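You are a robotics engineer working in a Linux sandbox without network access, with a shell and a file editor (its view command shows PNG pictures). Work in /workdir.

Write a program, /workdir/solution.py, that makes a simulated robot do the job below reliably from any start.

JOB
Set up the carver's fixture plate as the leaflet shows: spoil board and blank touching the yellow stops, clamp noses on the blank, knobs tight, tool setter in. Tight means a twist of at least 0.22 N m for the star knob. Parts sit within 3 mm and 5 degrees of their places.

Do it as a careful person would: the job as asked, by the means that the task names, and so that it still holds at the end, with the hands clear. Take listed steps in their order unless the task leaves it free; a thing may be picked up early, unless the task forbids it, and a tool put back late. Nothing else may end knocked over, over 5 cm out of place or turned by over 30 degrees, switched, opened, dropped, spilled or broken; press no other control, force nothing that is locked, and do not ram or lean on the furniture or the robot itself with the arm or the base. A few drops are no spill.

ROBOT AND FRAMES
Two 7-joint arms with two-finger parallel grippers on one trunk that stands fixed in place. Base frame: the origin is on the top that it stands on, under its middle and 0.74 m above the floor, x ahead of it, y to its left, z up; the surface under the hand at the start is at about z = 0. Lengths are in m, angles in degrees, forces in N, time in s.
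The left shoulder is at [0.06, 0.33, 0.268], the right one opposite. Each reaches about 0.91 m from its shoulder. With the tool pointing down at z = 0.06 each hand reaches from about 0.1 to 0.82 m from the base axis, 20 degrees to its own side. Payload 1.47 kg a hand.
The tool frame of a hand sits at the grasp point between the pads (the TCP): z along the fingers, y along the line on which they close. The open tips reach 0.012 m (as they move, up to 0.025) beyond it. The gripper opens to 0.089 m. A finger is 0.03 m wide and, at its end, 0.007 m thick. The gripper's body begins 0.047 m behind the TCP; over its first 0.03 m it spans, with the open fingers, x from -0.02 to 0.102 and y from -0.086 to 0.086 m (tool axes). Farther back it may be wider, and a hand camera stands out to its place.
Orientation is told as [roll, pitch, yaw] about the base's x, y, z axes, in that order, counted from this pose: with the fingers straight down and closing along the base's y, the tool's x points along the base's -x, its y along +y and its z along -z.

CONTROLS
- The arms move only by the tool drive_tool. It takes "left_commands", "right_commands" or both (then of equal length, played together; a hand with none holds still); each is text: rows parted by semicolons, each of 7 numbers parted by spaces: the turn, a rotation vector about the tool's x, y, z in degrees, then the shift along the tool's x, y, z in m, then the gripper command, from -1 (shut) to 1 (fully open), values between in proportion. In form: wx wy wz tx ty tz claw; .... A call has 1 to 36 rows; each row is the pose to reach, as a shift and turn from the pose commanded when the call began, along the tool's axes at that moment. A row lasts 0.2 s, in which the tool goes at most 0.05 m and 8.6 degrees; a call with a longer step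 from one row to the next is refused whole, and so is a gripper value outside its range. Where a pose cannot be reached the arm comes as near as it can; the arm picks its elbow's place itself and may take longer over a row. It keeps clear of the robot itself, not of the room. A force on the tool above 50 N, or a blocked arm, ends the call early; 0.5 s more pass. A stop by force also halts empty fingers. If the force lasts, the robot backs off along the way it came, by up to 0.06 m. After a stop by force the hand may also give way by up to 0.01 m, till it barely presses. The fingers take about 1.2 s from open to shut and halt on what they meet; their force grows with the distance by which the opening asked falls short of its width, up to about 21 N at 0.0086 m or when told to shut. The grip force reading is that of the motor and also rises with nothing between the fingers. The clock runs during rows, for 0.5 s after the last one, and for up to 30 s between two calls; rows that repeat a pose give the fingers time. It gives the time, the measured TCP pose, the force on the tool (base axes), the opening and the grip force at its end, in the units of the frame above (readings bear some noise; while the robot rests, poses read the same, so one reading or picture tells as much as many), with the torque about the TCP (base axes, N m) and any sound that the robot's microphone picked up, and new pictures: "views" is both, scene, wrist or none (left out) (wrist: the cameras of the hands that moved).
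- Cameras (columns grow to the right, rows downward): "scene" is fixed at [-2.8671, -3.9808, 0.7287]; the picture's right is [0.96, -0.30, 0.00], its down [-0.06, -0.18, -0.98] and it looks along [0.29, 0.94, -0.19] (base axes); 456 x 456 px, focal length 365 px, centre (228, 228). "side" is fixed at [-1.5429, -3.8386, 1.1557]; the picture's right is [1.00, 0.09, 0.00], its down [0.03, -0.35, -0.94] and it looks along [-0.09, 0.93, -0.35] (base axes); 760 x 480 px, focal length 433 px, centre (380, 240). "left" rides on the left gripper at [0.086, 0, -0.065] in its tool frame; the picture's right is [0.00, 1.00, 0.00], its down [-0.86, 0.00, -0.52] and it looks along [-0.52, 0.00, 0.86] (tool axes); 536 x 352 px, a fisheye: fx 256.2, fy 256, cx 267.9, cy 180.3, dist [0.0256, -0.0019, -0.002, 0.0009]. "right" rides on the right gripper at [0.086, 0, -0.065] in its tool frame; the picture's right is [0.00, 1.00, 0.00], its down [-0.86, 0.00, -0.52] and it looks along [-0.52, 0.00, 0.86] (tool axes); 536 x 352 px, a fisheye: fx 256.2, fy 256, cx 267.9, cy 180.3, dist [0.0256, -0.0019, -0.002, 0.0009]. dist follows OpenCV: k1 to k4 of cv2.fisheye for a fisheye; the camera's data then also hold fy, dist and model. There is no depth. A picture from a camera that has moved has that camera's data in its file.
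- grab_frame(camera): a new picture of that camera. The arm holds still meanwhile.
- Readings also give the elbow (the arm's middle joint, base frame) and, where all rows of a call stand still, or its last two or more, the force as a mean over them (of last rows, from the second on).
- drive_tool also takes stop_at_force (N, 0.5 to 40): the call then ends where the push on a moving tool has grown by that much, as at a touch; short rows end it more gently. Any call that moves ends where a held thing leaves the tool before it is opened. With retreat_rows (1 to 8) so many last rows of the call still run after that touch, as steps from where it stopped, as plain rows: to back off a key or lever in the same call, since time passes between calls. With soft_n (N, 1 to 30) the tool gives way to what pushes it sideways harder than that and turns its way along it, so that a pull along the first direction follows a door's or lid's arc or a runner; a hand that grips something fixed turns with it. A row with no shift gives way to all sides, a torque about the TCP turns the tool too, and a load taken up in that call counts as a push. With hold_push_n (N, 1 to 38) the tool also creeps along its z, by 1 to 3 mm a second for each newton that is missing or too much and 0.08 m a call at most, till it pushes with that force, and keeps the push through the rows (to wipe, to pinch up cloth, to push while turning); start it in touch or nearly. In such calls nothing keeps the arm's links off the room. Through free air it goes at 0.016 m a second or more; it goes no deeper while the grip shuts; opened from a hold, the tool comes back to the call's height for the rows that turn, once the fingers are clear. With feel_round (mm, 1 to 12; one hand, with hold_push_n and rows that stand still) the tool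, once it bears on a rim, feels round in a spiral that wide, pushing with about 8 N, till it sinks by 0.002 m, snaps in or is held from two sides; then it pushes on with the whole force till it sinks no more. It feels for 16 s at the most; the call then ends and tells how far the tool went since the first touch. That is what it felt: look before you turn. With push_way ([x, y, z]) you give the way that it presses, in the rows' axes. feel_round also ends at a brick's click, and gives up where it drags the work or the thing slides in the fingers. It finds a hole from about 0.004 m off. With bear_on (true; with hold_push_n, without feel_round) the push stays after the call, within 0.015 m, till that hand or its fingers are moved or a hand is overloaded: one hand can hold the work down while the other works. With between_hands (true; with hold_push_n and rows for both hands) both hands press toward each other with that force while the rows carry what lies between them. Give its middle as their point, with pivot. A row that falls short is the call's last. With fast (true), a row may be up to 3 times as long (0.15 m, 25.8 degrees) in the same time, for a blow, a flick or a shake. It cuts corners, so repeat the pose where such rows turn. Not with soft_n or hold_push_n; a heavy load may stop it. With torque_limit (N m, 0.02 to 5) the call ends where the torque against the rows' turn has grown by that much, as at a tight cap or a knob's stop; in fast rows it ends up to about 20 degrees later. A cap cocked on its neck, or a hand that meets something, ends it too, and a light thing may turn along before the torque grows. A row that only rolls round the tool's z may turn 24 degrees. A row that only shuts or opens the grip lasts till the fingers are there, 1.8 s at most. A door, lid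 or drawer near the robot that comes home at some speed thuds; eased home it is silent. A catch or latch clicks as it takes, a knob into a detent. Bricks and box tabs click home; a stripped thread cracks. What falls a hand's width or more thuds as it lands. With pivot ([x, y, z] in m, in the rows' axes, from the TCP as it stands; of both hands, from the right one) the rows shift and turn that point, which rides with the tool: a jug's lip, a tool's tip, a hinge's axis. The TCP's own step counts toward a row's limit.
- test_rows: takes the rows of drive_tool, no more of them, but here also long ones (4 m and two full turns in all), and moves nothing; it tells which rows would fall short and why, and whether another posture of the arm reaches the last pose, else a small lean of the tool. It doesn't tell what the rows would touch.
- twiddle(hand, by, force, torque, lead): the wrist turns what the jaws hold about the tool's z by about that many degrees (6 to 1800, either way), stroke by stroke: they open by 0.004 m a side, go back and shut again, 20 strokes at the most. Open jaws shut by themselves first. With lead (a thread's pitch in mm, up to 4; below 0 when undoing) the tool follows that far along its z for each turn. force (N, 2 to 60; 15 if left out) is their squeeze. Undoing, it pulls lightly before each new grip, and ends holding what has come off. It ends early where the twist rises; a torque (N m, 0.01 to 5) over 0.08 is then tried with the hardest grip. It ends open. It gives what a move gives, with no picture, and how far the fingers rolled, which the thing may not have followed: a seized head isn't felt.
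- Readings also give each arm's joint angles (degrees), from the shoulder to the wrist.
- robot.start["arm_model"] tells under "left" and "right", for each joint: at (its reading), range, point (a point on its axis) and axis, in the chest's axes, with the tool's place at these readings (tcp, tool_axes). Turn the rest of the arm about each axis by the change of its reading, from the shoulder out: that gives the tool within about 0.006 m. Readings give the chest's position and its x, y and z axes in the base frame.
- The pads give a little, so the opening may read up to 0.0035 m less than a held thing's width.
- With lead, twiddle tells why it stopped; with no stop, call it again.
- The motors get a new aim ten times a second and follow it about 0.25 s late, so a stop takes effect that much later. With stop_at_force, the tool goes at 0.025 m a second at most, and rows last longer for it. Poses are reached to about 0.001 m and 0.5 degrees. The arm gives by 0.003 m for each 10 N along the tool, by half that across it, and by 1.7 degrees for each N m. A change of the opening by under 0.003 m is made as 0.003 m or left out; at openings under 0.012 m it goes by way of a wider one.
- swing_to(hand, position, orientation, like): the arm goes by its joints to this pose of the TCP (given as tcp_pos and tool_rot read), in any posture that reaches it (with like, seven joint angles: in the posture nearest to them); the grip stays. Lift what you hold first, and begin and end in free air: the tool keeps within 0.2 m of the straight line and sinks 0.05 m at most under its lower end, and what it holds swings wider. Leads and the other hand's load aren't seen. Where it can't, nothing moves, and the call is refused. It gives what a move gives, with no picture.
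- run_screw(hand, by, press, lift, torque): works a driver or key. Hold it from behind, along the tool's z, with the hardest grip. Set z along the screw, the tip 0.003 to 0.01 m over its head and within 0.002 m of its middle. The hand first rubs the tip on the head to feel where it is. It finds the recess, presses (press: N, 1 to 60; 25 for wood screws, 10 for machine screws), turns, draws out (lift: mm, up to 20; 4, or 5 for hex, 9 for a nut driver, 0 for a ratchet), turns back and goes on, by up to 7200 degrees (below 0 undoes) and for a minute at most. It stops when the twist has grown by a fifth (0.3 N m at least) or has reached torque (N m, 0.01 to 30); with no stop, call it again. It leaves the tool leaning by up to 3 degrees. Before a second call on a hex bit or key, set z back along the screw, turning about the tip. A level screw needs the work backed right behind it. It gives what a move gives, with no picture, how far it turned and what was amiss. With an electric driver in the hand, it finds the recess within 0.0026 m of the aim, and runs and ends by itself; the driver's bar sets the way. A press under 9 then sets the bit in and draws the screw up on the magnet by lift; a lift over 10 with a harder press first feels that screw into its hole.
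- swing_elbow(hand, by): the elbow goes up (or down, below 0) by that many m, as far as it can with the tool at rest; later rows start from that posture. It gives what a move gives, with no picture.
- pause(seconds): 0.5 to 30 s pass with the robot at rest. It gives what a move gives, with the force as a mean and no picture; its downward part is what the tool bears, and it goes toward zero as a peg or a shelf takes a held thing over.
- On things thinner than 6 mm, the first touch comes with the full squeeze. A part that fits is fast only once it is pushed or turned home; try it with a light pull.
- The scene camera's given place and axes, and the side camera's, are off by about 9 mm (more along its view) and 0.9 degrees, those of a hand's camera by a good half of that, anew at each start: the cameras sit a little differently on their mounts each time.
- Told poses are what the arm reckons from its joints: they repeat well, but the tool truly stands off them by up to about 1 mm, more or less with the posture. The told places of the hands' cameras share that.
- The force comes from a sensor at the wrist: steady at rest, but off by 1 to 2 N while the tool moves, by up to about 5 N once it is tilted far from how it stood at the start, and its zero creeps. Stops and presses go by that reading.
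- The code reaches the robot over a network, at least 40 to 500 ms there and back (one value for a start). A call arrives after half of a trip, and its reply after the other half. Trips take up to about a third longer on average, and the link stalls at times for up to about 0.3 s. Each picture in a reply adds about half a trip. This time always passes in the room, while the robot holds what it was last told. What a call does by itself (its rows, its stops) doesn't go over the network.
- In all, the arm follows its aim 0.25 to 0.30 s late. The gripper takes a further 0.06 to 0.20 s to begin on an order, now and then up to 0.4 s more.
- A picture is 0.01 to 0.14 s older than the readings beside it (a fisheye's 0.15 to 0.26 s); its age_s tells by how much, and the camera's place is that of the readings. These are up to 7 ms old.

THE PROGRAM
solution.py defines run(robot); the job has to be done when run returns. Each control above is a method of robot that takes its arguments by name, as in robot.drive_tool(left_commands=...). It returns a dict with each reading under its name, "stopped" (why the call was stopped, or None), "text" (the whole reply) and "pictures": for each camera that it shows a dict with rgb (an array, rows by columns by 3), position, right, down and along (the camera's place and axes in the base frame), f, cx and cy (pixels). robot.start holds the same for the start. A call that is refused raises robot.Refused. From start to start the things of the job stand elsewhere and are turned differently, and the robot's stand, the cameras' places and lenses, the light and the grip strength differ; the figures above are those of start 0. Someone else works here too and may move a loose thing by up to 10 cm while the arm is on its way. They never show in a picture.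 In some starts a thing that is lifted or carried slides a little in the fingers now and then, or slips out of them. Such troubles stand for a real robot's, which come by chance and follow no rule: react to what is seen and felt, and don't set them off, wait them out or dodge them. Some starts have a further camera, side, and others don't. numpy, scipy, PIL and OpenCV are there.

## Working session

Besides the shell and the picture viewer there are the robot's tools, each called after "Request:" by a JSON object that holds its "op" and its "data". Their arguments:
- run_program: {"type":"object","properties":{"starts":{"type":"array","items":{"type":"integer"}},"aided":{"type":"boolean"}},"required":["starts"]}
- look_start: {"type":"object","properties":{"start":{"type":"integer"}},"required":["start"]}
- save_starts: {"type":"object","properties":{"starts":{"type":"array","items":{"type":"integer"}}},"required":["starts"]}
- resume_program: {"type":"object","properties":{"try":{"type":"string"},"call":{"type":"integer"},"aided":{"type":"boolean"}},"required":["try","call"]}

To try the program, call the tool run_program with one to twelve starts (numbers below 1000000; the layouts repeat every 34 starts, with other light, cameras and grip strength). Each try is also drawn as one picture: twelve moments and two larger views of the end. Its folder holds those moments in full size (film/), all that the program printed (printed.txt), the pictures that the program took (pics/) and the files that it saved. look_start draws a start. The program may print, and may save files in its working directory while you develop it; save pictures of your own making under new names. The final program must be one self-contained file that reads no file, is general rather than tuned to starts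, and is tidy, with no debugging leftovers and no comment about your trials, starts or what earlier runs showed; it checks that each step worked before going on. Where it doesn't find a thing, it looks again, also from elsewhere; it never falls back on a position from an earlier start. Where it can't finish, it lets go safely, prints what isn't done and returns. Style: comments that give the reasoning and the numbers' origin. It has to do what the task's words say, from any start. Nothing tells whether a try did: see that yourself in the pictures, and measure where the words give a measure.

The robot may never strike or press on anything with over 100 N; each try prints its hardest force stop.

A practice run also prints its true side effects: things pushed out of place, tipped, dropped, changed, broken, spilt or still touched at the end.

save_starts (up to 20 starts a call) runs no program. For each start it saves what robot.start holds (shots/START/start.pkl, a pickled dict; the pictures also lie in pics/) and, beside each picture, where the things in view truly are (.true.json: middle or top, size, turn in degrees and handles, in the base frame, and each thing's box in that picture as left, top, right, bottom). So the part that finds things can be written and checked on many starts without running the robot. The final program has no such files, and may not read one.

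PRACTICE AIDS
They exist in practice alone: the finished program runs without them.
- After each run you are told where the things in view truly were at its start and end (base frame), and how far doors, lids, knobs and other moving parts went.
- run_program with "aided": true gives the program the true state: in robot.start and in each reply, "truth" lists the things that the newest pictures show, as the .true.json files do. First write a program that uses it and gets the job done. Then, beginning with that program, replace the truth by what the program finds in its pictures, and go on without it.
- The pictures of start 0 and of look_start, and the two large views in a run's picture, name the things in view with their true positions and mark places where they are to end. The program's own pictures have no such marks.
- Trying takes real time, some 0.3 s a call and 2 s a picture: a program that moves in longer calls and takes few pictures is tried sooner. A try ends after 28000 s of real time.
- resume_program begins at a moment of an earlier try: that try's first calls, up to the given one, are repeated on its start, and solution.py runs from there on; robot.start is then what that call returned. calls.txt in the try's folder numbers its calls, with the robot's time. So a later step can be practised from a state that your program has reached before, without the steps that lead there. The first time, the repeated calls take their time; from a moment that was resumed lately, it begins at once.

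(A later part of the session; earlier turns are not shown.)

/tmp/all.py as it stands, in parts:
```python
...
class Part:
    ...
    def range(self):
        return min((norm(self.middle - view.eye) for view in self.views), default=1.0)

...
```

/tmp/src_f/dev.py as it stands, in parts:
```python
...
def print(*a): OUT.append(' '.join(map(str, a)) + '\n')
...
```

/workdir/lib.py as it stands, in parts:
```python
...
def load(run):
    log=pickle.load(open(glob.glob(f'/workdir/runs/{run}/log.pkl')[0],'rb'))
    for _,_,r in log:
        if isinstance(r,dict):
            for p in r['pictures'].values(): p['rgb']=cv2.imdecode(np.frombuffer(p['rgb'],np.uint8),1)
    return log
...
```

Request:
{"op": "run_program", "data": {"starts": [729,730,712,709,714,724], "aided": true}}

```text
start 729: the program ran to its end; ended at 603 s after 292 calls; force stops 0; side effects: none; picture: runs/067_start729/film.png
truly, at the start (base frame, m): yellow stop middle [0.489, 0.345, 0.018], turned -159.0 degrees; red heel post middle [0.184, 0.293, 0.021], turned -64.0 degrees; blue strap clamp middle [0.101, 0.078, 0.005], turned -134.0 degrees; yellow stop middle [0.466, 0.598, 0.018], turned -122.0 degrees; red heel post middle [0.476, 0.191, 0.021], turned 7.0 degrees; blue strap clamp middle [0.42, -0.233, 0.005], turned -68.0 degrees; yellow stop middle [0.142, 0.231, 0.018], turned -133.0 degrees; red heel post middle [0.572, 0.425, 0.021], turned 35.0 degrees; blue strap clamp middle [0.206, -0.138, 0.005], turned -67.0 degrees; spoil board middle [0.153, 0.529, 0.005], turned 129.0 degrees; thick carving blank middle [0.322, 0.521, 0.009], turned -87.0 degrees; green tool setter middle [0.339, -0.24, 0.016], turned 62.0 degrees; star knob middle [0.285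, -0.032, 0.012], turned -23.0 degrees; star knob middle [0.392, -0.308, 0.012], turned -158.0 degrees; star knob middle [0.351, -0.118, 0.012], turned -52.0 degrees; leaflet middle [0.62, 0.103, 0.133], turned -93.0 degrees
truly, at the end (base frame, m): yellow stop middle [0.37, 0.148, 0.023], turned -146.0 degrees; red heel post middle [0.184, 0.293, 0.021], turned -64.0 degrees; blue strap clamp middle [0.101, 0.078, 0.005], turned -134.0 degrees; yellow stop middle [0.333, 0.297, 0.023], turned 161.0 degrees; red heel post middle [0.476, 0.191, 0.021], turned 7.0 degrees; blue strap clamp middle [0.42, -0.233, 0.005], turned -68.0 degrees; yellow stop middle [0.37, 0.248, 0.023], turned -114.0 degrees; red heel post middle [0.572, 0.425, 0.021], turned 35.0 degrees; blue strap clamp middle [0.206, -0.138, 0.005], turned -67.0 degrees; spoil board middle [0.334, 0.199, 0.023], turned 90.0 degrees; thick carving blank middle [0.334, 0.199, 0.037], turned 90.0 degrees; green tool setter middle [0.339, -0.24, 0.016], turned 62.0 degrees; star knob middle [0.285, -0.032, 0.012], turned -23.0 degrees; star knob middle [0.392, -0.308, 0.012], turned -158.0 degrees; star knob middle [0.351, -0.118, 0.012], turned -52.0 degrees
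The fixture is set up.
calls 293 cpu 19

start 730: the program ran to its end; ended at 541 s after 267 calls; force stops 0; side effects: none; picture: runs/067_start730/film.png
truly, at the start (base frame, m): yellow stop middle [0.154, 0.052, 0.018], turned 21.0 degrees; red heel post middle [0.222, 0.154, 0.021], turned 1.0 degrees; blue strap clamp middle [0.331, -0.365, 0.005], turned -38.0 degrees; yellow stop middle [0.576, 0.262, 0.018], turned -117.0 degrees; red heel post middle [0.275, 0.291, 0.021], turned -72.0 degrees; blue strap clamp middle [0.539, -0.506, 0.005], turned -31.0 degrees; yellow stop middle [0.49, 0.296, 0.018], turned 54.0 degrees; red heel post middle [0.329, 0.078, 0.011], turned -180.0 degrees; blue strap clamp middle [0.447, -0.296, 0.005], turned 9.0 degrees; spoil board middle [0.158, 0.168, 0.005], turned -93.0 degrees; thick carving blank middle [0.351, 0.232, 0.009], turned -88.0 degrees; green tool setter middle [0.187, -0.338, 0.016], turned -106.0 degrees; star knob middle [0.467, -0.124, 0.012], turned 64.0 degrees; star knob middle [0.342, -0.469, 0.012], turned 118.0 degrees; star knob middle [0.385, -0.553, 0.012], turned 39.0 degrees; leaflet middle [0.619, -0.165, 0.133], turned -93.0 degrees
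truly, at the end (base frame, m): yellow stop middle [0.37, -0.152, 0.023], turned -11.0 degrees; red heel post middle [0.222, 0.154, 0.021], turned 1.0 degrees; blue strap clamp middle [0.331, -0.365, 0.005], turned -38.0 degrees; yellow stop middle [0.333, -0.003, 0.023], turned 124.0 degrees; red heel post middle [0.275, 0.291, 0.021], turned -72.0 degrees; blue strap clamp middle [0.539, -0.506, 0.005], turned -31.0 degrees; yellow stop middle [0.37, -0.052, 0.023], turned -11.0 degrees; red heel post middle [0.329, 0.078, 0.011], turned -180.0 degrees; blue strap clamp middle [0.447, -0.296, 0.005], turned 9.0 degrees; spoil board middle [0.334, -0.101, 0.023], turned 90.0 degrees; thick carving blank middle [0.334, -0.101, 0.037], turned -90.0 degrees; green tool setter middle [0.187, -0.338, 0.016], turned -106.0 degrees; star knob middle [0.467, -0.124, 0.012], turned 64.0 degrees; star knob middle [0.342, -0.469, 0.012], turned 118.0 degrees; star knob middle [0.385, -0.553, 0.012], turned 39.0 degrees
The fixture is set up.
calls 268 cpu 19

start 712: the program ran to its end; ended at 446 s after 245 calls; force stops 0; side effects: none; picture: runs/067_start712/film.png
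truly, at the start (base frame, m): yellow stop middle [0.229, 0.55, 0.018], turned 9.0 degrees; red heel post middle [0.532, 0.613, 0.021], turned 158.0 degrees; blue strap clamp middle [0.224, -0.289, 0.005], turned -14.0 degrees; yellow stop middle [0.178, 0.544, 0.018], turned 7.0 degrees; red heel post middle [0.48, 0.365, 0.011], turned -2.0 degrees; blue strap clamp middle [0.099, -0.102, 0.005], turned -61.0 degrees; yellow stop middle [0.569, 0.538, 0.018], turned -57.0 degrees; red heel post middle [0.177, 0.329, 0.011], turned -100.0 degrees; blue strap clamp middle [0.412, -0.023, 0.005], turned 9.0 degrees; spoil board middle [0.185, 0.464, 0.005], turned -179.0 degrees; thick carving blank middle [0.333, 0.463, 0.009], turned -95.0 degrees; green tool setter middle [0.252, -0.092, 0.016], turned -50.0 degrees; star knob middle [0.097, 0.191, 0.012], turned 43.0 degrees; star knob middle [0.179, 0.092, 0.012], turned 74.0 degrees; star knob middle [0.317, -0.115, 0.012], turned 75.0 degrees; leaflet middle [0.622, 0.168, 0.133], turned -90.0 degrees
truly, at the end (base frame, m): yellow stop middle [0.37, 0.248, 0.023], turned -147.0 degrees; red heel post middle [0.532, 0.613, 0.021], turned 158.0 degrees; blue strap clamp middle [0.224, -0.289, 0.005], turned -14.0 degrees; yellow stop middle [0.37, 0.148, 0.023], turned 40.0 degrees; red heel post middle [0.48, 0.365, 0.011], turned -2.0 degrees; blue strap clamp middle [0.099, -0.102, 0.005], turned -61.0 degrees; yellow stop middle [0.333, 0.296, 0.023], turned -83.0 degrees; red heel post middle [0.177, 0.329, 0.011], turned -100.0 degrees; blue strap clamp middle [0.412, -0.023, 0.005], turned 9.0 degrees; spoil board middle [0.334, 0.198, 0.023], turned -90.0 degrees; thick carving blank middle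 [0.334, 0.198, 0.037], turned 90.0 degrees; green tool setter middle [0.252, -0.092, 0.016], turned -50.0 degrees; star knob middle [0.097, 0.191, 0.012], turned 43.0 degrees; star knob middle [0.179, 0.092, 0.012], turned 74.0 degrees; star knob middle [0.317, -0.115, 0.012], turned 75.0 degrees
The fixture is set up.
calls 246 cpu 21

start 709: the program ran to its end; ended at 499 s after 256 calls; force stops 0; side effects: none; picture: runs/067_start709/film.png
truly, at the start (base frame, m): yellow stop middle [0.559, 0.237, 0.018], turned -150.0 degrees; red heel post middle [0.442, 0.331, 0.021], turned 4.0 degrees; blue strap clamp middle [0.24, -0.579, 0.005], turned 127.0 degrees; yellow stop middle [0.451, -0.017, 0.018], turned 37.0 degrees; red heel post middle [0.514, 0.335, 0.021], turned 173.0 degrees; blue strap clamp middle [0.464, -0.39, 0.005], turned -158.0 degrees; yellow stop middle [0.473, 0.294, 0.018], turned -4.0 degrees; red heel post middle [0.475, 0.032, 0.021], turned -171.0 degrees; blue strap clamp middle [0.273, -0.399, 0.005], turned 164.0 degrees; spoil board middle [0.151, 0.177, 0.005], turned 100.0 degrees; thick carving blank middle [0.338, 0.201, 0.009], turned -87.0 degrees; green tool setter middle [0.198, -0.311, 0.016], turned 173.0 degrees; star knob middle [0.147, -0.201, 0.012], turned -122.0 degrees; star knob middle [0.386, -0.341, 0.012], turned 17.0 degrees; star knob middle [0.257, -0.293, 0.012], turned 134.0 degrees; drilled post block middle [0.453, 0.173, 0.01], turned -90.0 degrees
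truly, at the end (base frame, m): yellow stop middle [0.333, -0.003, 0.023], turned 100.0 degrees; red heel post middle [0.442, 0.331, 0.021], turned 4.0 degrees; blue strap clamp middle [0.24, -0.579, 0.005], turned 127.0 degrees; yellow stop middle [0.37, -0.152, 0.023], turned 32.0 degrees; red heel post middle [0.514, 0.335, 0.021], turned 173.0 degrees; blue strap clamp middle [0.464, -0.39, 0.005], turned -158.0 degrees; yellow stop middle [0.37, -0.052, 0.023], turned -79.0 degrees; red heel post middle [0.475, 0.032, 0.021], turned -171.0 degrees; blue strap clamp middle [0.273, -0.399, 0.005], turned 164.0 degrees; spoil board middle [0.334, -0.101, 0.023], turned -90.0 degrees; thick carving blank middle [0.334, -0.101, 0.037], turned -90.0 degrees; green tool setter middle [0.198, -0.311, 0.016], turned 173.0 degrees; star knob middle [0.147, -0.201, 0.012], turned -122.0 degrees; star knob middle [0.386, -0.341, 0.012], turned 17.0 degrees; star knob middle [0.257, -0.293, 0.012], turned 134.0 degrees
The fixture is set up.
calls 257 cpu 19

start 714: the program ran to its end; ended at 523 s after 282 calls; force stops 0; side effects: none; picture: runs/067_start714/film.png
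truly, at the start (base frame, m): yellow stop middle [0.533, 0.228, 0.008], turned -79.0 degrees; red heel post middle [0.614, 0.264, 0.021], turned 148.0 degrees; blue strap clamp middle [0.474, -0.451, 0.005], turned -41.0 degrees; yellow stop middle [0.325, 0.307, 0.018], turned 171.0 degrees; red heel post middle [0.186, -0.003, 0.011], turned 91.0 degrees; blue strap clamp middle [0.34, -0.363, 0.005], turned 128.0 degrees; yellow stop middle [0.629, 0.112, 0.018], turned 94.0 degrees; red heel post middle [0.445, 0.329, 0.021], turned 36.0 degrees; blue strap clamp middle [0.16, -0.243, 0.005], turned 8.0 degrees; spoil board middle [0.095, 0.149, 0.005], turned 168.0 degrees; thick carving blank middle [0.346, 0.154, 0.009], turned -84.0 degrees; green tool setter middle [0.168, -0.48, 0.016], turned 41.0 degrees; star knob middle [0.363, -0.462, 0.012], turned 110.0 degrees; star knob middle [0.417, -0.549, 0.012], turned 112.0 degrees; star knob middle [0.175, -0.375, 0.012], turned -22.0 degrees; leaflet middle [0.581, -0.148, 0.133], turned -91.0 degrees
truly, at the end (base frame, m): yellow stop middle [0.37, -0.152, 0.023], turned -101.0 degrees; red heel post middle [0.614, 0.264, 0.021], turned 148.0 degrees; blue strap clamp middle [0.474, -0.451, 0.005], turned -41.0 degrees; yellow stop middle [0.333, -0.003, 0.023], turned 149.0 degrees; red heel post middle [0.186, -0.003, 0.011], turned 91.0 degrees; blue strap clamp middle [0.34, -0.363, 0.005], turned 128.0 degrees; yellow stop middle [0.37, -0.052, 0.023], turned -21.0 degrees; red heel post middle [0.445, 0.329, 0.021], turned 36.0 degrees; blue strap clamp middle [0.16, -0.243, 0.005], turned 8.0 degrees; spoil board middle [0.334, -0.101, 0.023], turned -90.0 degrees; thick carving blank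 middle [0.334, -0.101, 0.037], turned -90.0 degrees; green tool setter middle [0.168, -0.48, 0.016], turned 41.0 degrees; star knob middle [0.363, -0.462, 0.012], turned 110.0 degrees; star knob middle [0.417, -0.549, 0.012], turned 112.0 degrees; star knob middle [0.175, -0.375, 0.012], turned -22.0 degrees
The fixture is set up.
calls 283 cpu 23

start 724: the program ran to its end; ended at 897 s after 455 calls; force stops 0; side effects: none; picture: runs/067_start724/film.png
truly, at the start (base frame, m): yellow stop middle [0.584, 0.189, 0.018], turned -169.0 degrees; red heel post middle [0.545, 0.129, 0.021], turned -126.0 degrees; blue strap clamp middle [0.334, -0.345, 0.005], turned -70.0 degrees; yellow stop middle [0.086, -0.024, 0.018], turned 5.0 degrees; red heel post middle [0.47, -0.07, 0.021], turned 36.0 degrees; blue strap clamp middle [0.143, -0.104, 0.005], turned -120.0 degrees; yellow stop middle [0.536, 0.324, 0.018], turned -65.0 degrees; red heel post middle [0.143, 0.016, 0.021], turned -116.0 degrees; blue strap clamp middle [0.574, -0.417, 0.005], turned 65.0 degrees; spoil board middle [0.163, 0.19, 0.005], turned 80.0 degrees; thick carving blank middle [0.291, 0.187, 0.009], turned -87.0 degrees; green tool setter middle [0.175, -0.312, 0.016], turned 22.0 degrees; star knob middle [0.485, -0.433, 0.012], turned 88.0 degrees; star knob middle [0.231, -0.416, 0.012], turned -26.0 degrees; star knob middle [0.33, -0.482, 0.012], turned 145.0 degrees; drilled post block middle [0.453, 0.173, 0.01], turned -90.0 degrees
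truly, at the end (base frame, m): yellow stop middle [0.37, -0.052, 0.023], turned 169.0 degrees; red heel post middle [0.545, 0.129, 0.021], turned -126.0 degrees; blue strap clamp middle [0.334, -0.345, 0.005], turned -70.0 degrees; yellow stop middle [0.37, -0.152, 0.023], turned -100.0 degrees; red heel post middle [0.47, -0.07, 0.021], turned 36.0 degrees; blue strap clamp middle [0.143, -0.104, 0.005], turned -120.0 degrees; yellow stop middle [0.333, -0.003, 0.023], turned -125.0 degrees; red heel post middle [0.143, 0.016, 0.021], turned -116.0 degrees; blue strap clamp middle [0.574, -0.417, 0.005], turned 65.0 degrees; spoil board middle [0.334, -0.102, 0.023], turned -90.0 degrees; thick carving blank middle [0.334, -0.102, 0.037], turned -90.0 degrees; green tool setter middle [0.175, -0.312, 0.016], turned 22.0 degrees; star knob middle [0.485, -0.433, 0.012], turned 88.0 degrees; star knob middle [0.231, -0.416, 0.012], turned -26.0 degrees; star knob middle [0.33, -0.482, 0.012], turned 145.0 degrees
yellow stop: there is no room to set it down as it is held.
blank: it leans a stop over.
blank: it leans a stop over.
blank: it leans a stop over.
blank: it leans a stop over.
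blank: it leans a stop over.
The fixture is set up.
calls 456 cpu 41
```

```bash
cd /workdir && cp /tmp/final_f.py solution.py; for f in runs/067_*/dev.txt; do echo $f; grep -E "against|STATE|push \[0. 1|leans|stay" $f | cut -c1-170; done
```

```text
runs/067_start709/dev.txt
[131] push [0. 1. 0.] -0.6864 9.1 True
[142] against 0.0746 -0.0311 -0.1393
[168] push [0. 1. 0.] -0.0924 8.65 False
[181] against 0.1368 0.0561 1.15
[187] STATE first blank=(1,0) board=(1,1) y0=(1,0) y1=(1,1) y2=(1,0) | top 0.5 stop 0.0 (0.3 1.0) top -0.0 stop 0.6 (0.1 0.0)
[202] push [0. 1. 0.] -0.2824 6.0 False
[218] against 0.032 0.1288 0.82
[222] STATE again blank=(1,0) board=(1,1) y0=(1,0) y1=(1,1) y2=(1,0) | top 0.7 stop 0.0 (0.2 1.0) top 0.2 stop 0.6 (0.1 0.1)
[238] push [0. 1. 0.] -0.3851 6.0 False
[251] against -0.15 0.1513 0.77
[255] STATE again blank=(1,1) board=(1,1) y0=(1,0) y1=(1,1) y2=(1,0) | top 0.8 stop 0.0 (0.3 1.0) top 0.4 stop 0.7 (0.1 0.1)
runs/067_start712/dev.txt
[116] push [0. 1. 0.] -0.2974 8.44 False
[127] against 0.1581 -0.1052 -0.554
[153] push [0. 1. 0.] -0.4971 8.77 False
[168] against 0.0862 0.4461 1.14
[174] STATE first blank=(1,0) board=(1,0) y0=(0,0) y1=(1,1) y2=(1,1) | top 0.0 stop 0.2 (0.1 0.0) top -0.9 stop -0.2 (0.2 0.1)
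[189] push [0. 1. 0.] -0.1964 6.0 False
[205] against 0.1825 0.1849 1.27
[209] STATE again blank=(1,0) board=(1,0) y0=(0,0) y1=(1,1) y2=(1,0) | top -0.1 stop 0.3 (0.1 0.1) top -1.0 stop -0.2 (0.2 0.1)
[224] push [0. 1. 0.] -0.1982 6.0 False
[240] against 0.3731 0.2506 1.38
[244] STATE again blank=(1,0) board=(1,0) y0=(0,0) y1=(1,1) y2=(1,0) | top -0.1 stop 0.1 (0.1 0.1) top -1.1 stop -0.1 (0.2 0.0)
runs/067_start714/dev.txt
[160] push [0. 1. 0.] -0.2778 9.3 False
[171] against 0.3821 0.1026 0.4018
[197] push [0. 1. 0.] -0.3776 8.8 False
[209] against -0.0529 0.3459 0.98
[215] STATE first blank=(1,1) board=(1,1) y0=(1,0) y1=(1,1) y2=(1,0) | top 0.5 stop 0.0 (0.2 1.0) top 0.1 stop 0.3 (0.2 0.0)
[230] push [0. 1. 0.] -0.1771 6.0 False
[244] against -0.2483 -0.0168 1.08
[248] STATE again blank=(1,1) board=(1,1) y0=(1,0) y1=(1,1) y2=(1,0) | top 0.7 stop 0.0 (0.2 1.0) top 0.2 stop 0.3 (0.2 0.0)
[263] push [0. 1. 0.] -0.2776 6.0 False
[277] against -0.2908 0.0166 0.96
[281] STATE again blank=(1,1) board=(1,1) y0=(1,0) y1=(1,1) y2=(1,0) | top 0.7 stop 0.0 (0.2 1.0) top 0.1 stop 0.4 (0.2 0.1)
runs/067_start724/dev.txt
[151] push [0. 1. 0.] -0.21 8.41 False
[164] against 0.0836 0.4323 -0.0246
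[190] push [0. 1. 0.] -0.6159 8.47 False
[204] against -0.105 0.86 8.86
blank: it leans a stop over.
[212] push [0. 1. 0.] -0.4206 6.36 False
[229] against -0.4458 0.95 7.28
blank: it leans a stop over.
[263] push [0. 1. 0.] -0.6218 8.8 False
[279] against 0.4125 0.1936 5.29
blank: it leans a stop over.
[288] push [0. 1. 0.] -0.31 6.57 False
[304] against -0.0393 1.04 6.26
blank: it leans a stop over.
[312] push [0. 1. 0.] -0.2112 6.08 False
[328] against -0.4986 0.6747 6.31
blank: it leans a stop over.
[359] push [0. 1. 0.] -0.1148 8.92 False
[379] against 0 0 0
[385] STATE first blank=(1,0) board=(1,1) y0=(1,0) y1=(1,0) y2=(1,5) | top 0.5 stop 0.0 (0.1 1.0) top 0.4 stop 0.1 (0.1 0.0)
[402] push [0. 1. 0.] -0.6112 6.0 False
[418] against -0.2258 0.3478 0.97
[422] STATE again blank=(1,1) board=(1,1) y0=(1,0) y1=(1,0) y2=(1,1) | top 0.8 stop 0.0 (0.2 1.0) top 0.3 stop 0.7 (0.1 0.1)
[437] push [0. 1. 0.] -0.0183 6.0 False
[450] against 0.0664 0.2981 1.28
[454] STATE again blank=(1,0) board=(1,0) y0=(1,0) y1=(1,0) y2=(1,1) | top 0.3 stop 0.0 (0.2 1.0) top -0.1 stop 0.6 (0.1 0.0)
runs/067_start729/dev.txt
[119] push [0. 1. 0.] -0.2724 9.89 False
[131] against 0.1218 0.4039 -0.2846
[158] push [0. 1. 0.] -0.3858 9.19 False
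[172] against -0.2079 0.82 0.92
[179] push [0. 1. 0.] -0.2891 6.0 False
[192] against -0.3823 0.91 0.88
[198] STATE first blank=(0,1) board=(1,1) y0=(1,0) y1=(1,0) y2=(1,1) | top 0.6 stop 0.5 (0.1 0.1) top 0.7 stop 0.5 (0.2 0.1)
[213] push [0. 1. 0.] -0.2769 6.0 False
[228] against 0.5887 0.3774 0.1403
[235] push [0. 1. 0.] -0.0713 6.02 False
[249] against -0.3041 0.5565 0.5432
[253] STATE again blank=(1,1) board=(1,1) y0=(1,0) y1=(1,0) y2=(1,1) | top 0.6 stop 0.8 (0.0 0.0) top 0.7 stop 0.8 (0.2 0.0)
[270] push [0. 1. 0.] -0.5813 6.0 False
[287] against -0.2136 0.4891 0.5236
[291] STATE again blank=(1,1) board=(1,1) y0=(1,0) y1=(1,0) y2=(1,1) | top 0.6 stop 0.4 (0.0 0.0) top 0.4 stop 0.6 (0.2 0.1)
runs/067_start730/dev.txt
[121] push [0. 1. 0.] -0.2777 8.19 False
[134] against 0.4881 0.5083 -0.5795
[140] push [0. 1. 0.] -0.4744 6.14 False
[151] against -0.0158 0.3612 -0.6961
[178] push [0. 1. 0.] -0.3781 8.55 False
[191] against -0.0414 0.3802 1.6
[197] STATE first blank=(1,0) board=(1,1) y0=(1,0) y1=(1,1) y2=(1,1) | top 0.4 stop 0.0 (0.2 1.0) top 0.2 stop 0.7 (0.1 0.0)
[214] push [0. 1. 0.] -0.6773 6.0 False
[228] against -0.1269 0.074 0.97
[232] STATE again blank=(1,1) board=(1,1) y0=(1,0) y1=(1,1) y2=(1,0) | top 0.8 stop 0.0 (0.2 1.0) top 0.5 stop 0.7 (0.1 0.1)
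[248] push [0. 1. 0.] -0.98 6.0 False
[262] against -0.0855 0.011 1.25
[266] STATE again blank=(1,1) board=(1,1) y0=(1,0) y1=(1,0) y2=(1,1) | top 0.8 stop 0.0 (0.2 1.0) top 0.4 stop 0.7 (0.1 0.1)
```

```bash
cd /workdir && export OMP_NUM_THREADS=1 && sed -n '/^\[151\]/,/^\[422\]/p' runs/067_start724/dev.txt | cut -c1-200 | grep -v "in hand"; cat pv.py | head -30
```

```text
[151] push [0. 1. 0.] -0.21 8.41 False
[161] push [1. 0. 0.] -0.4501 9.42 False
[164]    stops [ 0.084  0.432 -0.069] [-1.62 -0.02 -1.03]
[164] against 0.0836 0.4323 -0.0246
[166]    check yellow stop misfit 0.22 off 0.2 turned 0.0
[166]    check yellow stop misfit 0.41 off 0.8 turned 0.0
[166]    check yellow stop misfit 0.16 off 0.3 turned 0.0
[166]    check spoil board misfit 0.03 off 0.6 turned 0.1
[175] grip blank right tilt 0 open 0.056 at [0.291 0.187 0.009] fit [-0.271  0.161  0.273] 0.2629 0.98 0.9916456 q [63, 34, 3, 105, -3, 41, -25]
[179] plate [-0.266  0.022 -0.167]
[182] board [-0.137  0.643  0.417]
[190] push [0. 1. 0.] -0.6159 8.47 False
[201] push [1. 0. 0.] -0.3595 9.51 True
[204]    stops [-0.1   0.86 -1.25] [-1.51  0.12  8.86]
[204] against -0.105 0.86 8.86
blank: it leans a stop over.
[212] push [0. 1. 0.] -0.4206 6.36 False
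[226] push [1. 0. 0.] -0.6524 6.74 True
[229]    stops [-0.45  0.95 -0.98] [-1.6   0.67  7.28]
[229] against -0.4458 0.95 7.28
blank: it leans a stop over.
[247] grip blank right tilt 0 open 0.056 at [ 0.332 -0.102  0.037] fit [0.77 0.06 0.39] 0.2137 0.96 0.9877465 q [79, -3, -40, 153, -4, 29, -48]
[251] plate [ 0.078  0.114 -0.132]
[254] board [-0.02   0.207  0.167]
[263] push [0. 1. 0.] -0.6218 8.8 False
[274] push [1. 0. 0.] -0.5489 9.37 True
[279]    stops [ 0.41  0.19 -0.71] [-0.55  0.59  5.29]
[279] against 0.4125 0.1936 5.29
blank: it leans a stop over.
[288] push [0. 1. 0.] -0.31 6.57 False
[299] push [1. 0. 0.] -0.6465 6.0 True
[304]    stops [-0.04  1.04 -0.12] [-1.15  0.45  6.26]
[304] against -0.0393 1.04 6.26
blank: it leans a stop over.
[312] push [0. 1. 0.] -0.2112 6.08 False
[325] push [1. 0. 0.] -0.75 6.4 True
[328]    stops [-0.499  0.675 -0.512] [-1.89  0.87  6.31]
[328] against -0.4986 0.6747 6.31
blank: it leans a stop over.
[344] grip blank right tilt 0 open 0.056 at [ 0.332 -0.102  0.037] fit [0.89 0.18 0.37] 0.2531 0.96 0.9834908 q [73, -2, -33, 152, -3, 30, -49]
[348] plate [ 0.015 -0.104  0.002]
[351] board [0.81 0.21 0.72]
[359] push [0. 1. 0.] -0.1148 8.92 False
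[370] push [1. 0. 0.] -0.5465 8.2 True
[379] against 0 0 0
[381]    check yellow stop misfit 0.41 off 0.4 turned 0.0
[381]    check yellow stop misfit 0.09 off 0.9 turned 0.0
[381]    check blank misfit 0.12 off 1.0 turned 0.6
[385] STATE first blank=(1,0) board=(1,1) y0=(1,0) y1=(1,0) y2=(1,5) | top 0.5 stop 0.0 (0.1 1.0) top 0.4 stop 0.1 (0.1 0.0)
[402] push [0. 1. 0.] -0.6112 6.0 False
[415] push [1. 0. 0.] -0.5571 6.0 True
[418]    stops [-0.226  0.348  0.077] [-1.09  0.61  0.97]
[418] against -0.2258 0.3478 0.97
[422] STATE again blank=(1,1) board=(1,1) y0=(1,0) y1=(1,0) y2=(1,1) | top 0.8 stop 0.0 (0.2 1.0) top 0.3 stop 0.7 (0.1 0.1)
# python3 pv.py run i j k ... -> v/p.png of wrist pictures at or before those calls (rotated 180)
from lib import *
log=load(sys.argv[1]);ims=[]
for i in map(int,sys.argv[2:]):
    while not (isinstance(log[i][2],dict) and log[i][2]['pictures']):i-=1
    p=next(iter(log[i][2]['pictures'].values()));im=np.ascontiguousarray(p['rgb'][::-1,::-1,::-1])
    cv2.putText(im,str(i),(4,16),0,.6,(0,255,255),2);ims.append(im)
sheet('v/p.png',ims,min(3,len(ims)) if len(ims)!=4 else 2)
```

```bash
cd /workdir && export OMP_NUM_THREADS=1 && cat > t112.py <<'EOF'
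from lib import *
log=load(sys.argv[1]);a,b=int(sys.argv[2]),int(sys.argv[3])
for i in range(a,b):
    n,kw,r=log[i]
    if not isinstance(r,dict) or n=='test_rows':continue
    s=kw.get('hand') or [s for s in('left','right') if s+'_commands' in kw][0]
    line=f"{i} {n[:5]} {s[0]} {np.round(np.array(r[s+'_tcp_pos'])*1000,1)} rot {r[s+'_tool_rot']} F {r.get(s+'_mean force',r[s+'_force'])} o {r[s+'_opening']} {'STOP' if r['stopped'] else ''}"
    if r['pictures'] and r.get('truth'):
        line+='\n      '+' '.join(f"{t['name'][-5:]}{np.round(np.array(t['centre'][:2])*1000).astype(int).tolist()}y{t['yaw']:.0f}t{t['tilt']}" for t in r['truth'] if t['name'][-4:] in('stop','oard','lank'))
    print(line)
EOF
python3 t112.py 067_start724 164 230 | cut -c1-190
```

```text
164 drive r [ 283.3 -102.5  130.4] rot [-0.1, 3.0, -179.3] F [0.22, -0.08, -0.14] o 0.03 
       stop[370, -52]y165t0  stop[370, -152]y-95t1  stop[333, -3]y-115t0 board[334, -102]y-90t0 blank[291, 187]y-87t0
165 drive r [ 283.3 -102.5  130.4] rot [-0.1, 3.0, -179.3] F [0.18, -0.11, -0.15] o 0.04 
166 drive r [ 283.3 -102.5  130.4] rot [-0.1, 3.0, -179.3] F [0.18, -0.13, -0.2] o 0.04 
       stop[370, -52]y165t0  stop[370, -152]y-95t1  stop[333, -3]y-115t0 board[334, -102]y-90t0 blank[291, 187]y-87t0
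167 swing r [290.1 188.3 122.9] rot [0.1, -0.1, -86.6] F [-0.4, 0.0, 0.0] o 0.04 
168 drive r [290.2 187.8 123. ] rot [0.1, 0.1, -86.6] F [0.23, -0.17, -0.16] o 0.072 
169 drive r [290.2 187.8 123.1] rot [0.1, 0.1, -86.6] F [0.22, -0.16, -0.18] o 0.072 
       stop[370, -52]y165t0  stop[370, -152]y-95t1  stop[333, -3]y-115t0 board[334, -102]y-90t0 blank[291, 187]y-87t0
170 swing r [291.2 187.3 123. ] rot [0.1, 0.1, -86.6] F [0.2, -0.2, -0.4] o 0.072 
172 drive r [290.1 187.   35.5] rot [0.1, 0.1, -86.6] F [0.2, -0.3, -0.1] o 0.072 
173 drive r [290.6 187.4  28.4] rot [0.1, 0.1, -87.1] F [0.2, -0.2, -0.2] o 0.072 
174 drive r [290.6 187.4  28.5] rot [0.1, 0.1, -87.1] F [0.24, -0.19, 0.04] o 0.056 
175 drive r [290.6 187.3  28.5] rot [0.1, 0.1, -87.1] F [0.12, -0.23, 0.33] o 0.056 
       stop[370, -52]y165t0  stop[370, -152]y-95t1  stop[333, -3]y-115t0 board[334, -102]y-90t0 blank[291, 187]y-87t0
176 drive r [290.7 187.2  43.6] rot [0.1, 0.1, -87.1] F [-0.1, -0.5, -1.2] o 0.056 
177 drive r [290.6 187.8 134.1] rot [0.1, 0.1, -87.0] F [0.3, -0.3, -1.5] o 0.056 
178 swing r [ 329.7 -104.9  133. ] rot [-0.1, 0.2, -89.7] F [0.4, 0.0, -1.2] o 0.056 
179 drive r [ 329.7 -104.9  133.4] rot [-0.1, 0.2, -89.7] F [0.4, -0.17, -1.28] o 0.056 
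       stop[370, -52]y165t0  stop[370, -152]y-95t1  stop[333, -3]y-115t0 board[334, -102]y-90t0 blank[330, -105]y-90t0
181 drive r [ 329.9 -104.7   61.3] rot [-0.1, 0.2, -89.7] F [0.4, -0.1, -1.2] o 0.056 
182 drive r [ 329.4 -104.1   56.7] rot [0.0, 0.1, -89.7] F [0.0, -0.5, 0.5] o 0.056 STOP
183 drive r [ 329.4 -104.2   56.6] rot [0.1, 0.6, -89.7] F [0.25, -0.22, -0.02] o 0.0644 
184 drive r [ 329.2 -105.3  125. ] rot [0.1, 0.7, -89.7] F [0.2, -0.1, -0.3] o 0.0644 
185 drive r [ 329.3 -104.9  124.9] rot [0.1, 0.6, -89.7] F [0.23, -0.13, -0.33] o 0.0 
186 swing r [ 334.1 -215.9  130.5] rot [0.0, 3.3, -89.3] F [0.4, 0.0, -0.3] o 0.0 
188 drive r [ 333.8 -216.9   47.3] rot [-0.2, 2.7, -89.3] F [0.6, 0.1, -0.3] o 0.0 
189 drive r [ 334.1 -216.8   47.6] rot [-0.1, 2.7, -89.3] F [0.46, 0.02, -0.16] o 0.0 
190 drive r [ 333.9 -207.1   47.8] rot [-0.1, 2.7, -89.2] F [0.5, -0.4, -0.3] o 0.0 
191 drive r [ 334.1 -213.5   47.6] rot [-0.1, 2.7, -89.3] F [0.3, -0.1, -0.2] o 0.0 
192 drive r [ 333.8 -213.8  131.4] rot [0.0, 2.7, -89.3] F [0.4, 0.0, -0.5] o 0.0 
193 swing r [ 279.7 -102.6  130.7] rot [0.2, 3.0, -179.6] F [0.3, -0.1, -0.3] o 0.0 
194 drive r [ 279.7 -102.6  130.7] rot [0.2, 3.0, -179.5] F [0.36, -0.2, -0.31] o 0.03 
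196 drive r [ 279.3 -101.9   48.2] rot [-0.3, 3.0, -179.0] F [0.3, 0.0, -0.1] o 0.03 
197 drive r [ 279.4 -101.9   48.4] rot [-0.3, 3.1, -179.0] F [0.23, 0.04, -0.16] o 0.03 
198 drive r [ 288.9 -101.5   48.2] rot [-0.3, 3.1, -179.0] F [-0.2, 0.0, -0.2] o 0.03 
199 drive r [ 288.8 -101.6   48. ] rot [-0.3, 3.1, -179.0] F [0.18, 0.03, -0.3] o 0.03 
200 drive r [ 288.8 -101.6   48. ] rot [-0.3, 3.1, -179.0] F [0.16, 0.01, -0.28] o 0.03 
201 drive r [ 289.3 -101.9   48. ] rot [-0.3, 3.0, -179.1] F [-1.98, -0.03, 0.12] o 0.03 
202 drive r [ 283.5 -102.    48.6] rot [-0.3, 3.1, -179.0] F [0.2, 0.0, -0.2] o 0.03 
203 drive r [ 283.1 -102.   131.2] rot [-0.4, 3.1, -179.0] F [0.4, 0.0, -0.2] o 0.03 
204 drive r [ 283.2 -102.2  130.8] rot [-0.3, 3.1, -179.0] F [0.23, -0.14, -0.27] o 0.03 
       stop[370, -52]y169t0  stop[371, -153]y-101t8  stop[333, -3]y-131t0 board[334, -102]y-90t0 blank[334, -102]y-89t0
205 drive r [ 283.2 -102.2  130.7] rot [-0.3, 3.1, -179.0] F [0.22, -0.12, -0.27] o 0.04 
206 drive r [ 283.2 -102.2  130.7] rot [-0.3, 3.1, -179.0] F [0.22, -0.12, -0.26] o 0.04 
       stop[370, -52]y169t0  stop[371, -153]y-101t8  stop[333, -3]y-131t0 board[334, -102]y-90t0 blank[334, -102]y-89t0
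207 drive r [ 283.2 -102.2  130.7] rot [-0.3, 3.1, -179.0] F [0.19, -0.08, -0.24] o 0.0 
208 swing r [ 334.6 -214.1  130.6] rot [0.0, -3.0, 90.4] F [0.2, -0.1, -0.3] o 0.0 
210 drive r [ 333.5 -214.1   47.4] rot [0.0, -2.9, 91.1] F [0.1, 0.2, -0.5] o 0.0 
211 drive r [ 333.5 -214.1   47.6] rot [-0.1, -2.9, 91.1] F [0.23, -0.08, -0.23] o 0.0 
212 drive r [ 333.5 -207.3   47.4] rot [-0.1, -2.9, 91.1] F [0.2, -0.3, -0.2] o 0.0 
213 drive r [ 333.6 -213.1   47.3] rot [0.0, -3.0, 91.1] F [0.2, 0.0, -0.1] o 0.0 
214 drive r [ 333.  -213.8  130.9] rot [-0.1, -2.9, 91.1] F [0.4, 0.1, -0.2] o 0.0 
215 swing r [ 282.5 -102.3  131.4] rot [0.1, 2.9, -179.1] F [0.0, 0.1, -0.2] o 0.0 
216 drive r [ 282.4 -102.5  131.3] rot [0.0, 2.9, -179.2] F [0.2, -0.03, -0.1] o 0.03 
218 drive r [ 282.2 -102.6   47.9] rot [0.0, 2.9, -179.2] F [0.4, -0.1, -0.1] o 0.03 
219 drive r [ 282.2 -102.6   47.8] rot [0.0, 2.9, -179.2] F [0.32, -0.05, -0.07] o 0.03 
220 drive r [ 288.8 -102.3   47.8] rot [0.0, 2.9, -179.2] F [0.2, 0.1, -0.1] o 0.03 
221 drive r [ 288.7 -102.2   47.8] rot [0.0, 2.9, -179.2] F [0.24, 0.0, -0.12] o 0.03 
222 drive r [ 289.3 -102.4   47.7] rot [0.0, 2.8, -179.3] F [-1.13, 0.31, -0.17] o 0.03 
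223 drive r [ 289.5 -102.4   47.8] rot [0.0, 2.8, -179.3] F [-1.45, 0.22, -0.38] o 0.03 
224 drive r [ 289.5 -102.4   47.8] rot [0.0, 2.8, -179.3] F [-1.41, 0.17, -0.39] o 0.03 
225 drive r [ 289.5 -102.4   47.8] rot [0.0, 2.8, -179.3] F [-1.41, 0.19, -0.37] o 0.03 
226 drive r [ 289.6 -102.5   47.8] rot [0.0, 2.8, -179.3] F [-2.87, 0.53, 0.26] o 0.03 
227 drive r [ 284.5 -102.4   47.9] rot [0.0, 2.9, -179.3] F [0.5, 0.2, 0.0] o 0.03 
228 drive r [ 284.3 -102.9  130.8] rot [-0.1, 3.0, -179.2] F [0.3, 0.1, -0.3] o 0.03 
229 drive r [ 284.4 -102.9  130.8] rot [0.0, 2.9, -179.2] F [0.37, 0.14, -0.2] o 0.03 
       stop[370, -52]y169t0  stop[370, -153]y-101t7  stop[333, -3]y-131t0 board[334, -101]y-90t0 blank[334, -101]y-89t0
```

```bash
cd /workdir && ls src && wc -l src/*.py && cat build.sh && diff -r src /tmp/src_f | head -150
```

```text
a_parts.py
b_vision.py
c_motion.py
d_bench.py
dev.py
e_plans.py
f_job.py
   291 src/a_parts.py
   588 src/b_vision.py
   483 src/c_motion.py
   362 src/d_bench.py
    57 src/dev.py
   290 src/e_plans.py
   499 src/f_job.py
  2570 total
#!/bin/bash
# ./build.sh [final | experiment.py]
cd /workdir
join() { for f in "$@"; do cat $f; echo; echo; done | sed -e :a -e '/^\n*$/{$d;N;ba' -e '}'; }
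if [ "$1" = final ]; then join src/[a-z]_*.py | grep -v "^ *dev(" > solution.py; else join src/[a-z]_*.py $1 src/dev.py > solution.py; fi
python3 -m py_compile solution.py && wc -l solution.py
diff -r src/d_bench.py /tmp/src_f/d_bench.py
321c321
<         """The gap between a board and each stop, and the most that a stop leans; zeros if no view shows it.
---
>         """The widest gap between a board and a stop, and the most that a stop leans; zeros if no view shows it.
337,338c337,338
<                 return gaps, max(leans)
<         return [0] * len(stops), 0
---
>                 return max(gaps), max(leans)
>         return 0, 0
diff -r src/f_job.py /tmp/src_f/f_job.py
375,376d374
<         So nothing but the look tells of a gap at the end stop, and the next push then goes further.
<         A gap is seen to about 0.3 mm; the limits begin just above that.
378,380c376,377
<         further = 0
<         for allowed in PLAY * np.array([0.5, 0.75, 1, 1.5]):
<             self.push_boards(Y, 0, further)
---
>         for allowed in (PLAY, 1.5 * PLAY, 2 * PLAY):
>             self.push_boards(Y, 0)
383,384c380,381
<             (at_end, *at_side), lean = self.bench.against_stops(board, self.fitted[:len(STOP_HOLES)])
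<             dev("against", at_end * 1000, max(at_side) * 1000, lean)
---
>             gap, lean = self.bench.against_stops(board, self.fitted[:len(STOP_HOLES)])
>             dev("against", gap * 1000, lean)
387c384
<             if at_end < allowed and max(at_side) < allowed + PLAY / 2:
---
>             if gap < allowed:
389d385
<             further = PLAY / 2 * (at_end > allowed)
392,393c388,389
<     def push_boards(self, direction, opening, further=0, firmly=False):
<         """Push the boards to half way through the stops' play, or further; firmly: until the stops push back.
---
>     def push_boards(self, direction, opening, firmly=False):
>         """Push the boards up to the stops with the fingers' edges; firmly: until the stops push back.
396c392
<         leans them over by 6 degrees. So the fingers' edges span both boards, with the tips a little ahead.
---
>         leans them over by 6 degrees. So the edges span both boards, with the tips a little ahead.
417c413
<             return gap + further + (way.tool - arm.T)[:3, 3] @ along
---
>             return gap + (way.tool - arm.T)[:3, 3] @ along
423c419
<             if not met and (firmly or short() > 0):
---
>             if not met and (firmly or short() > PLAY / 2):
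```

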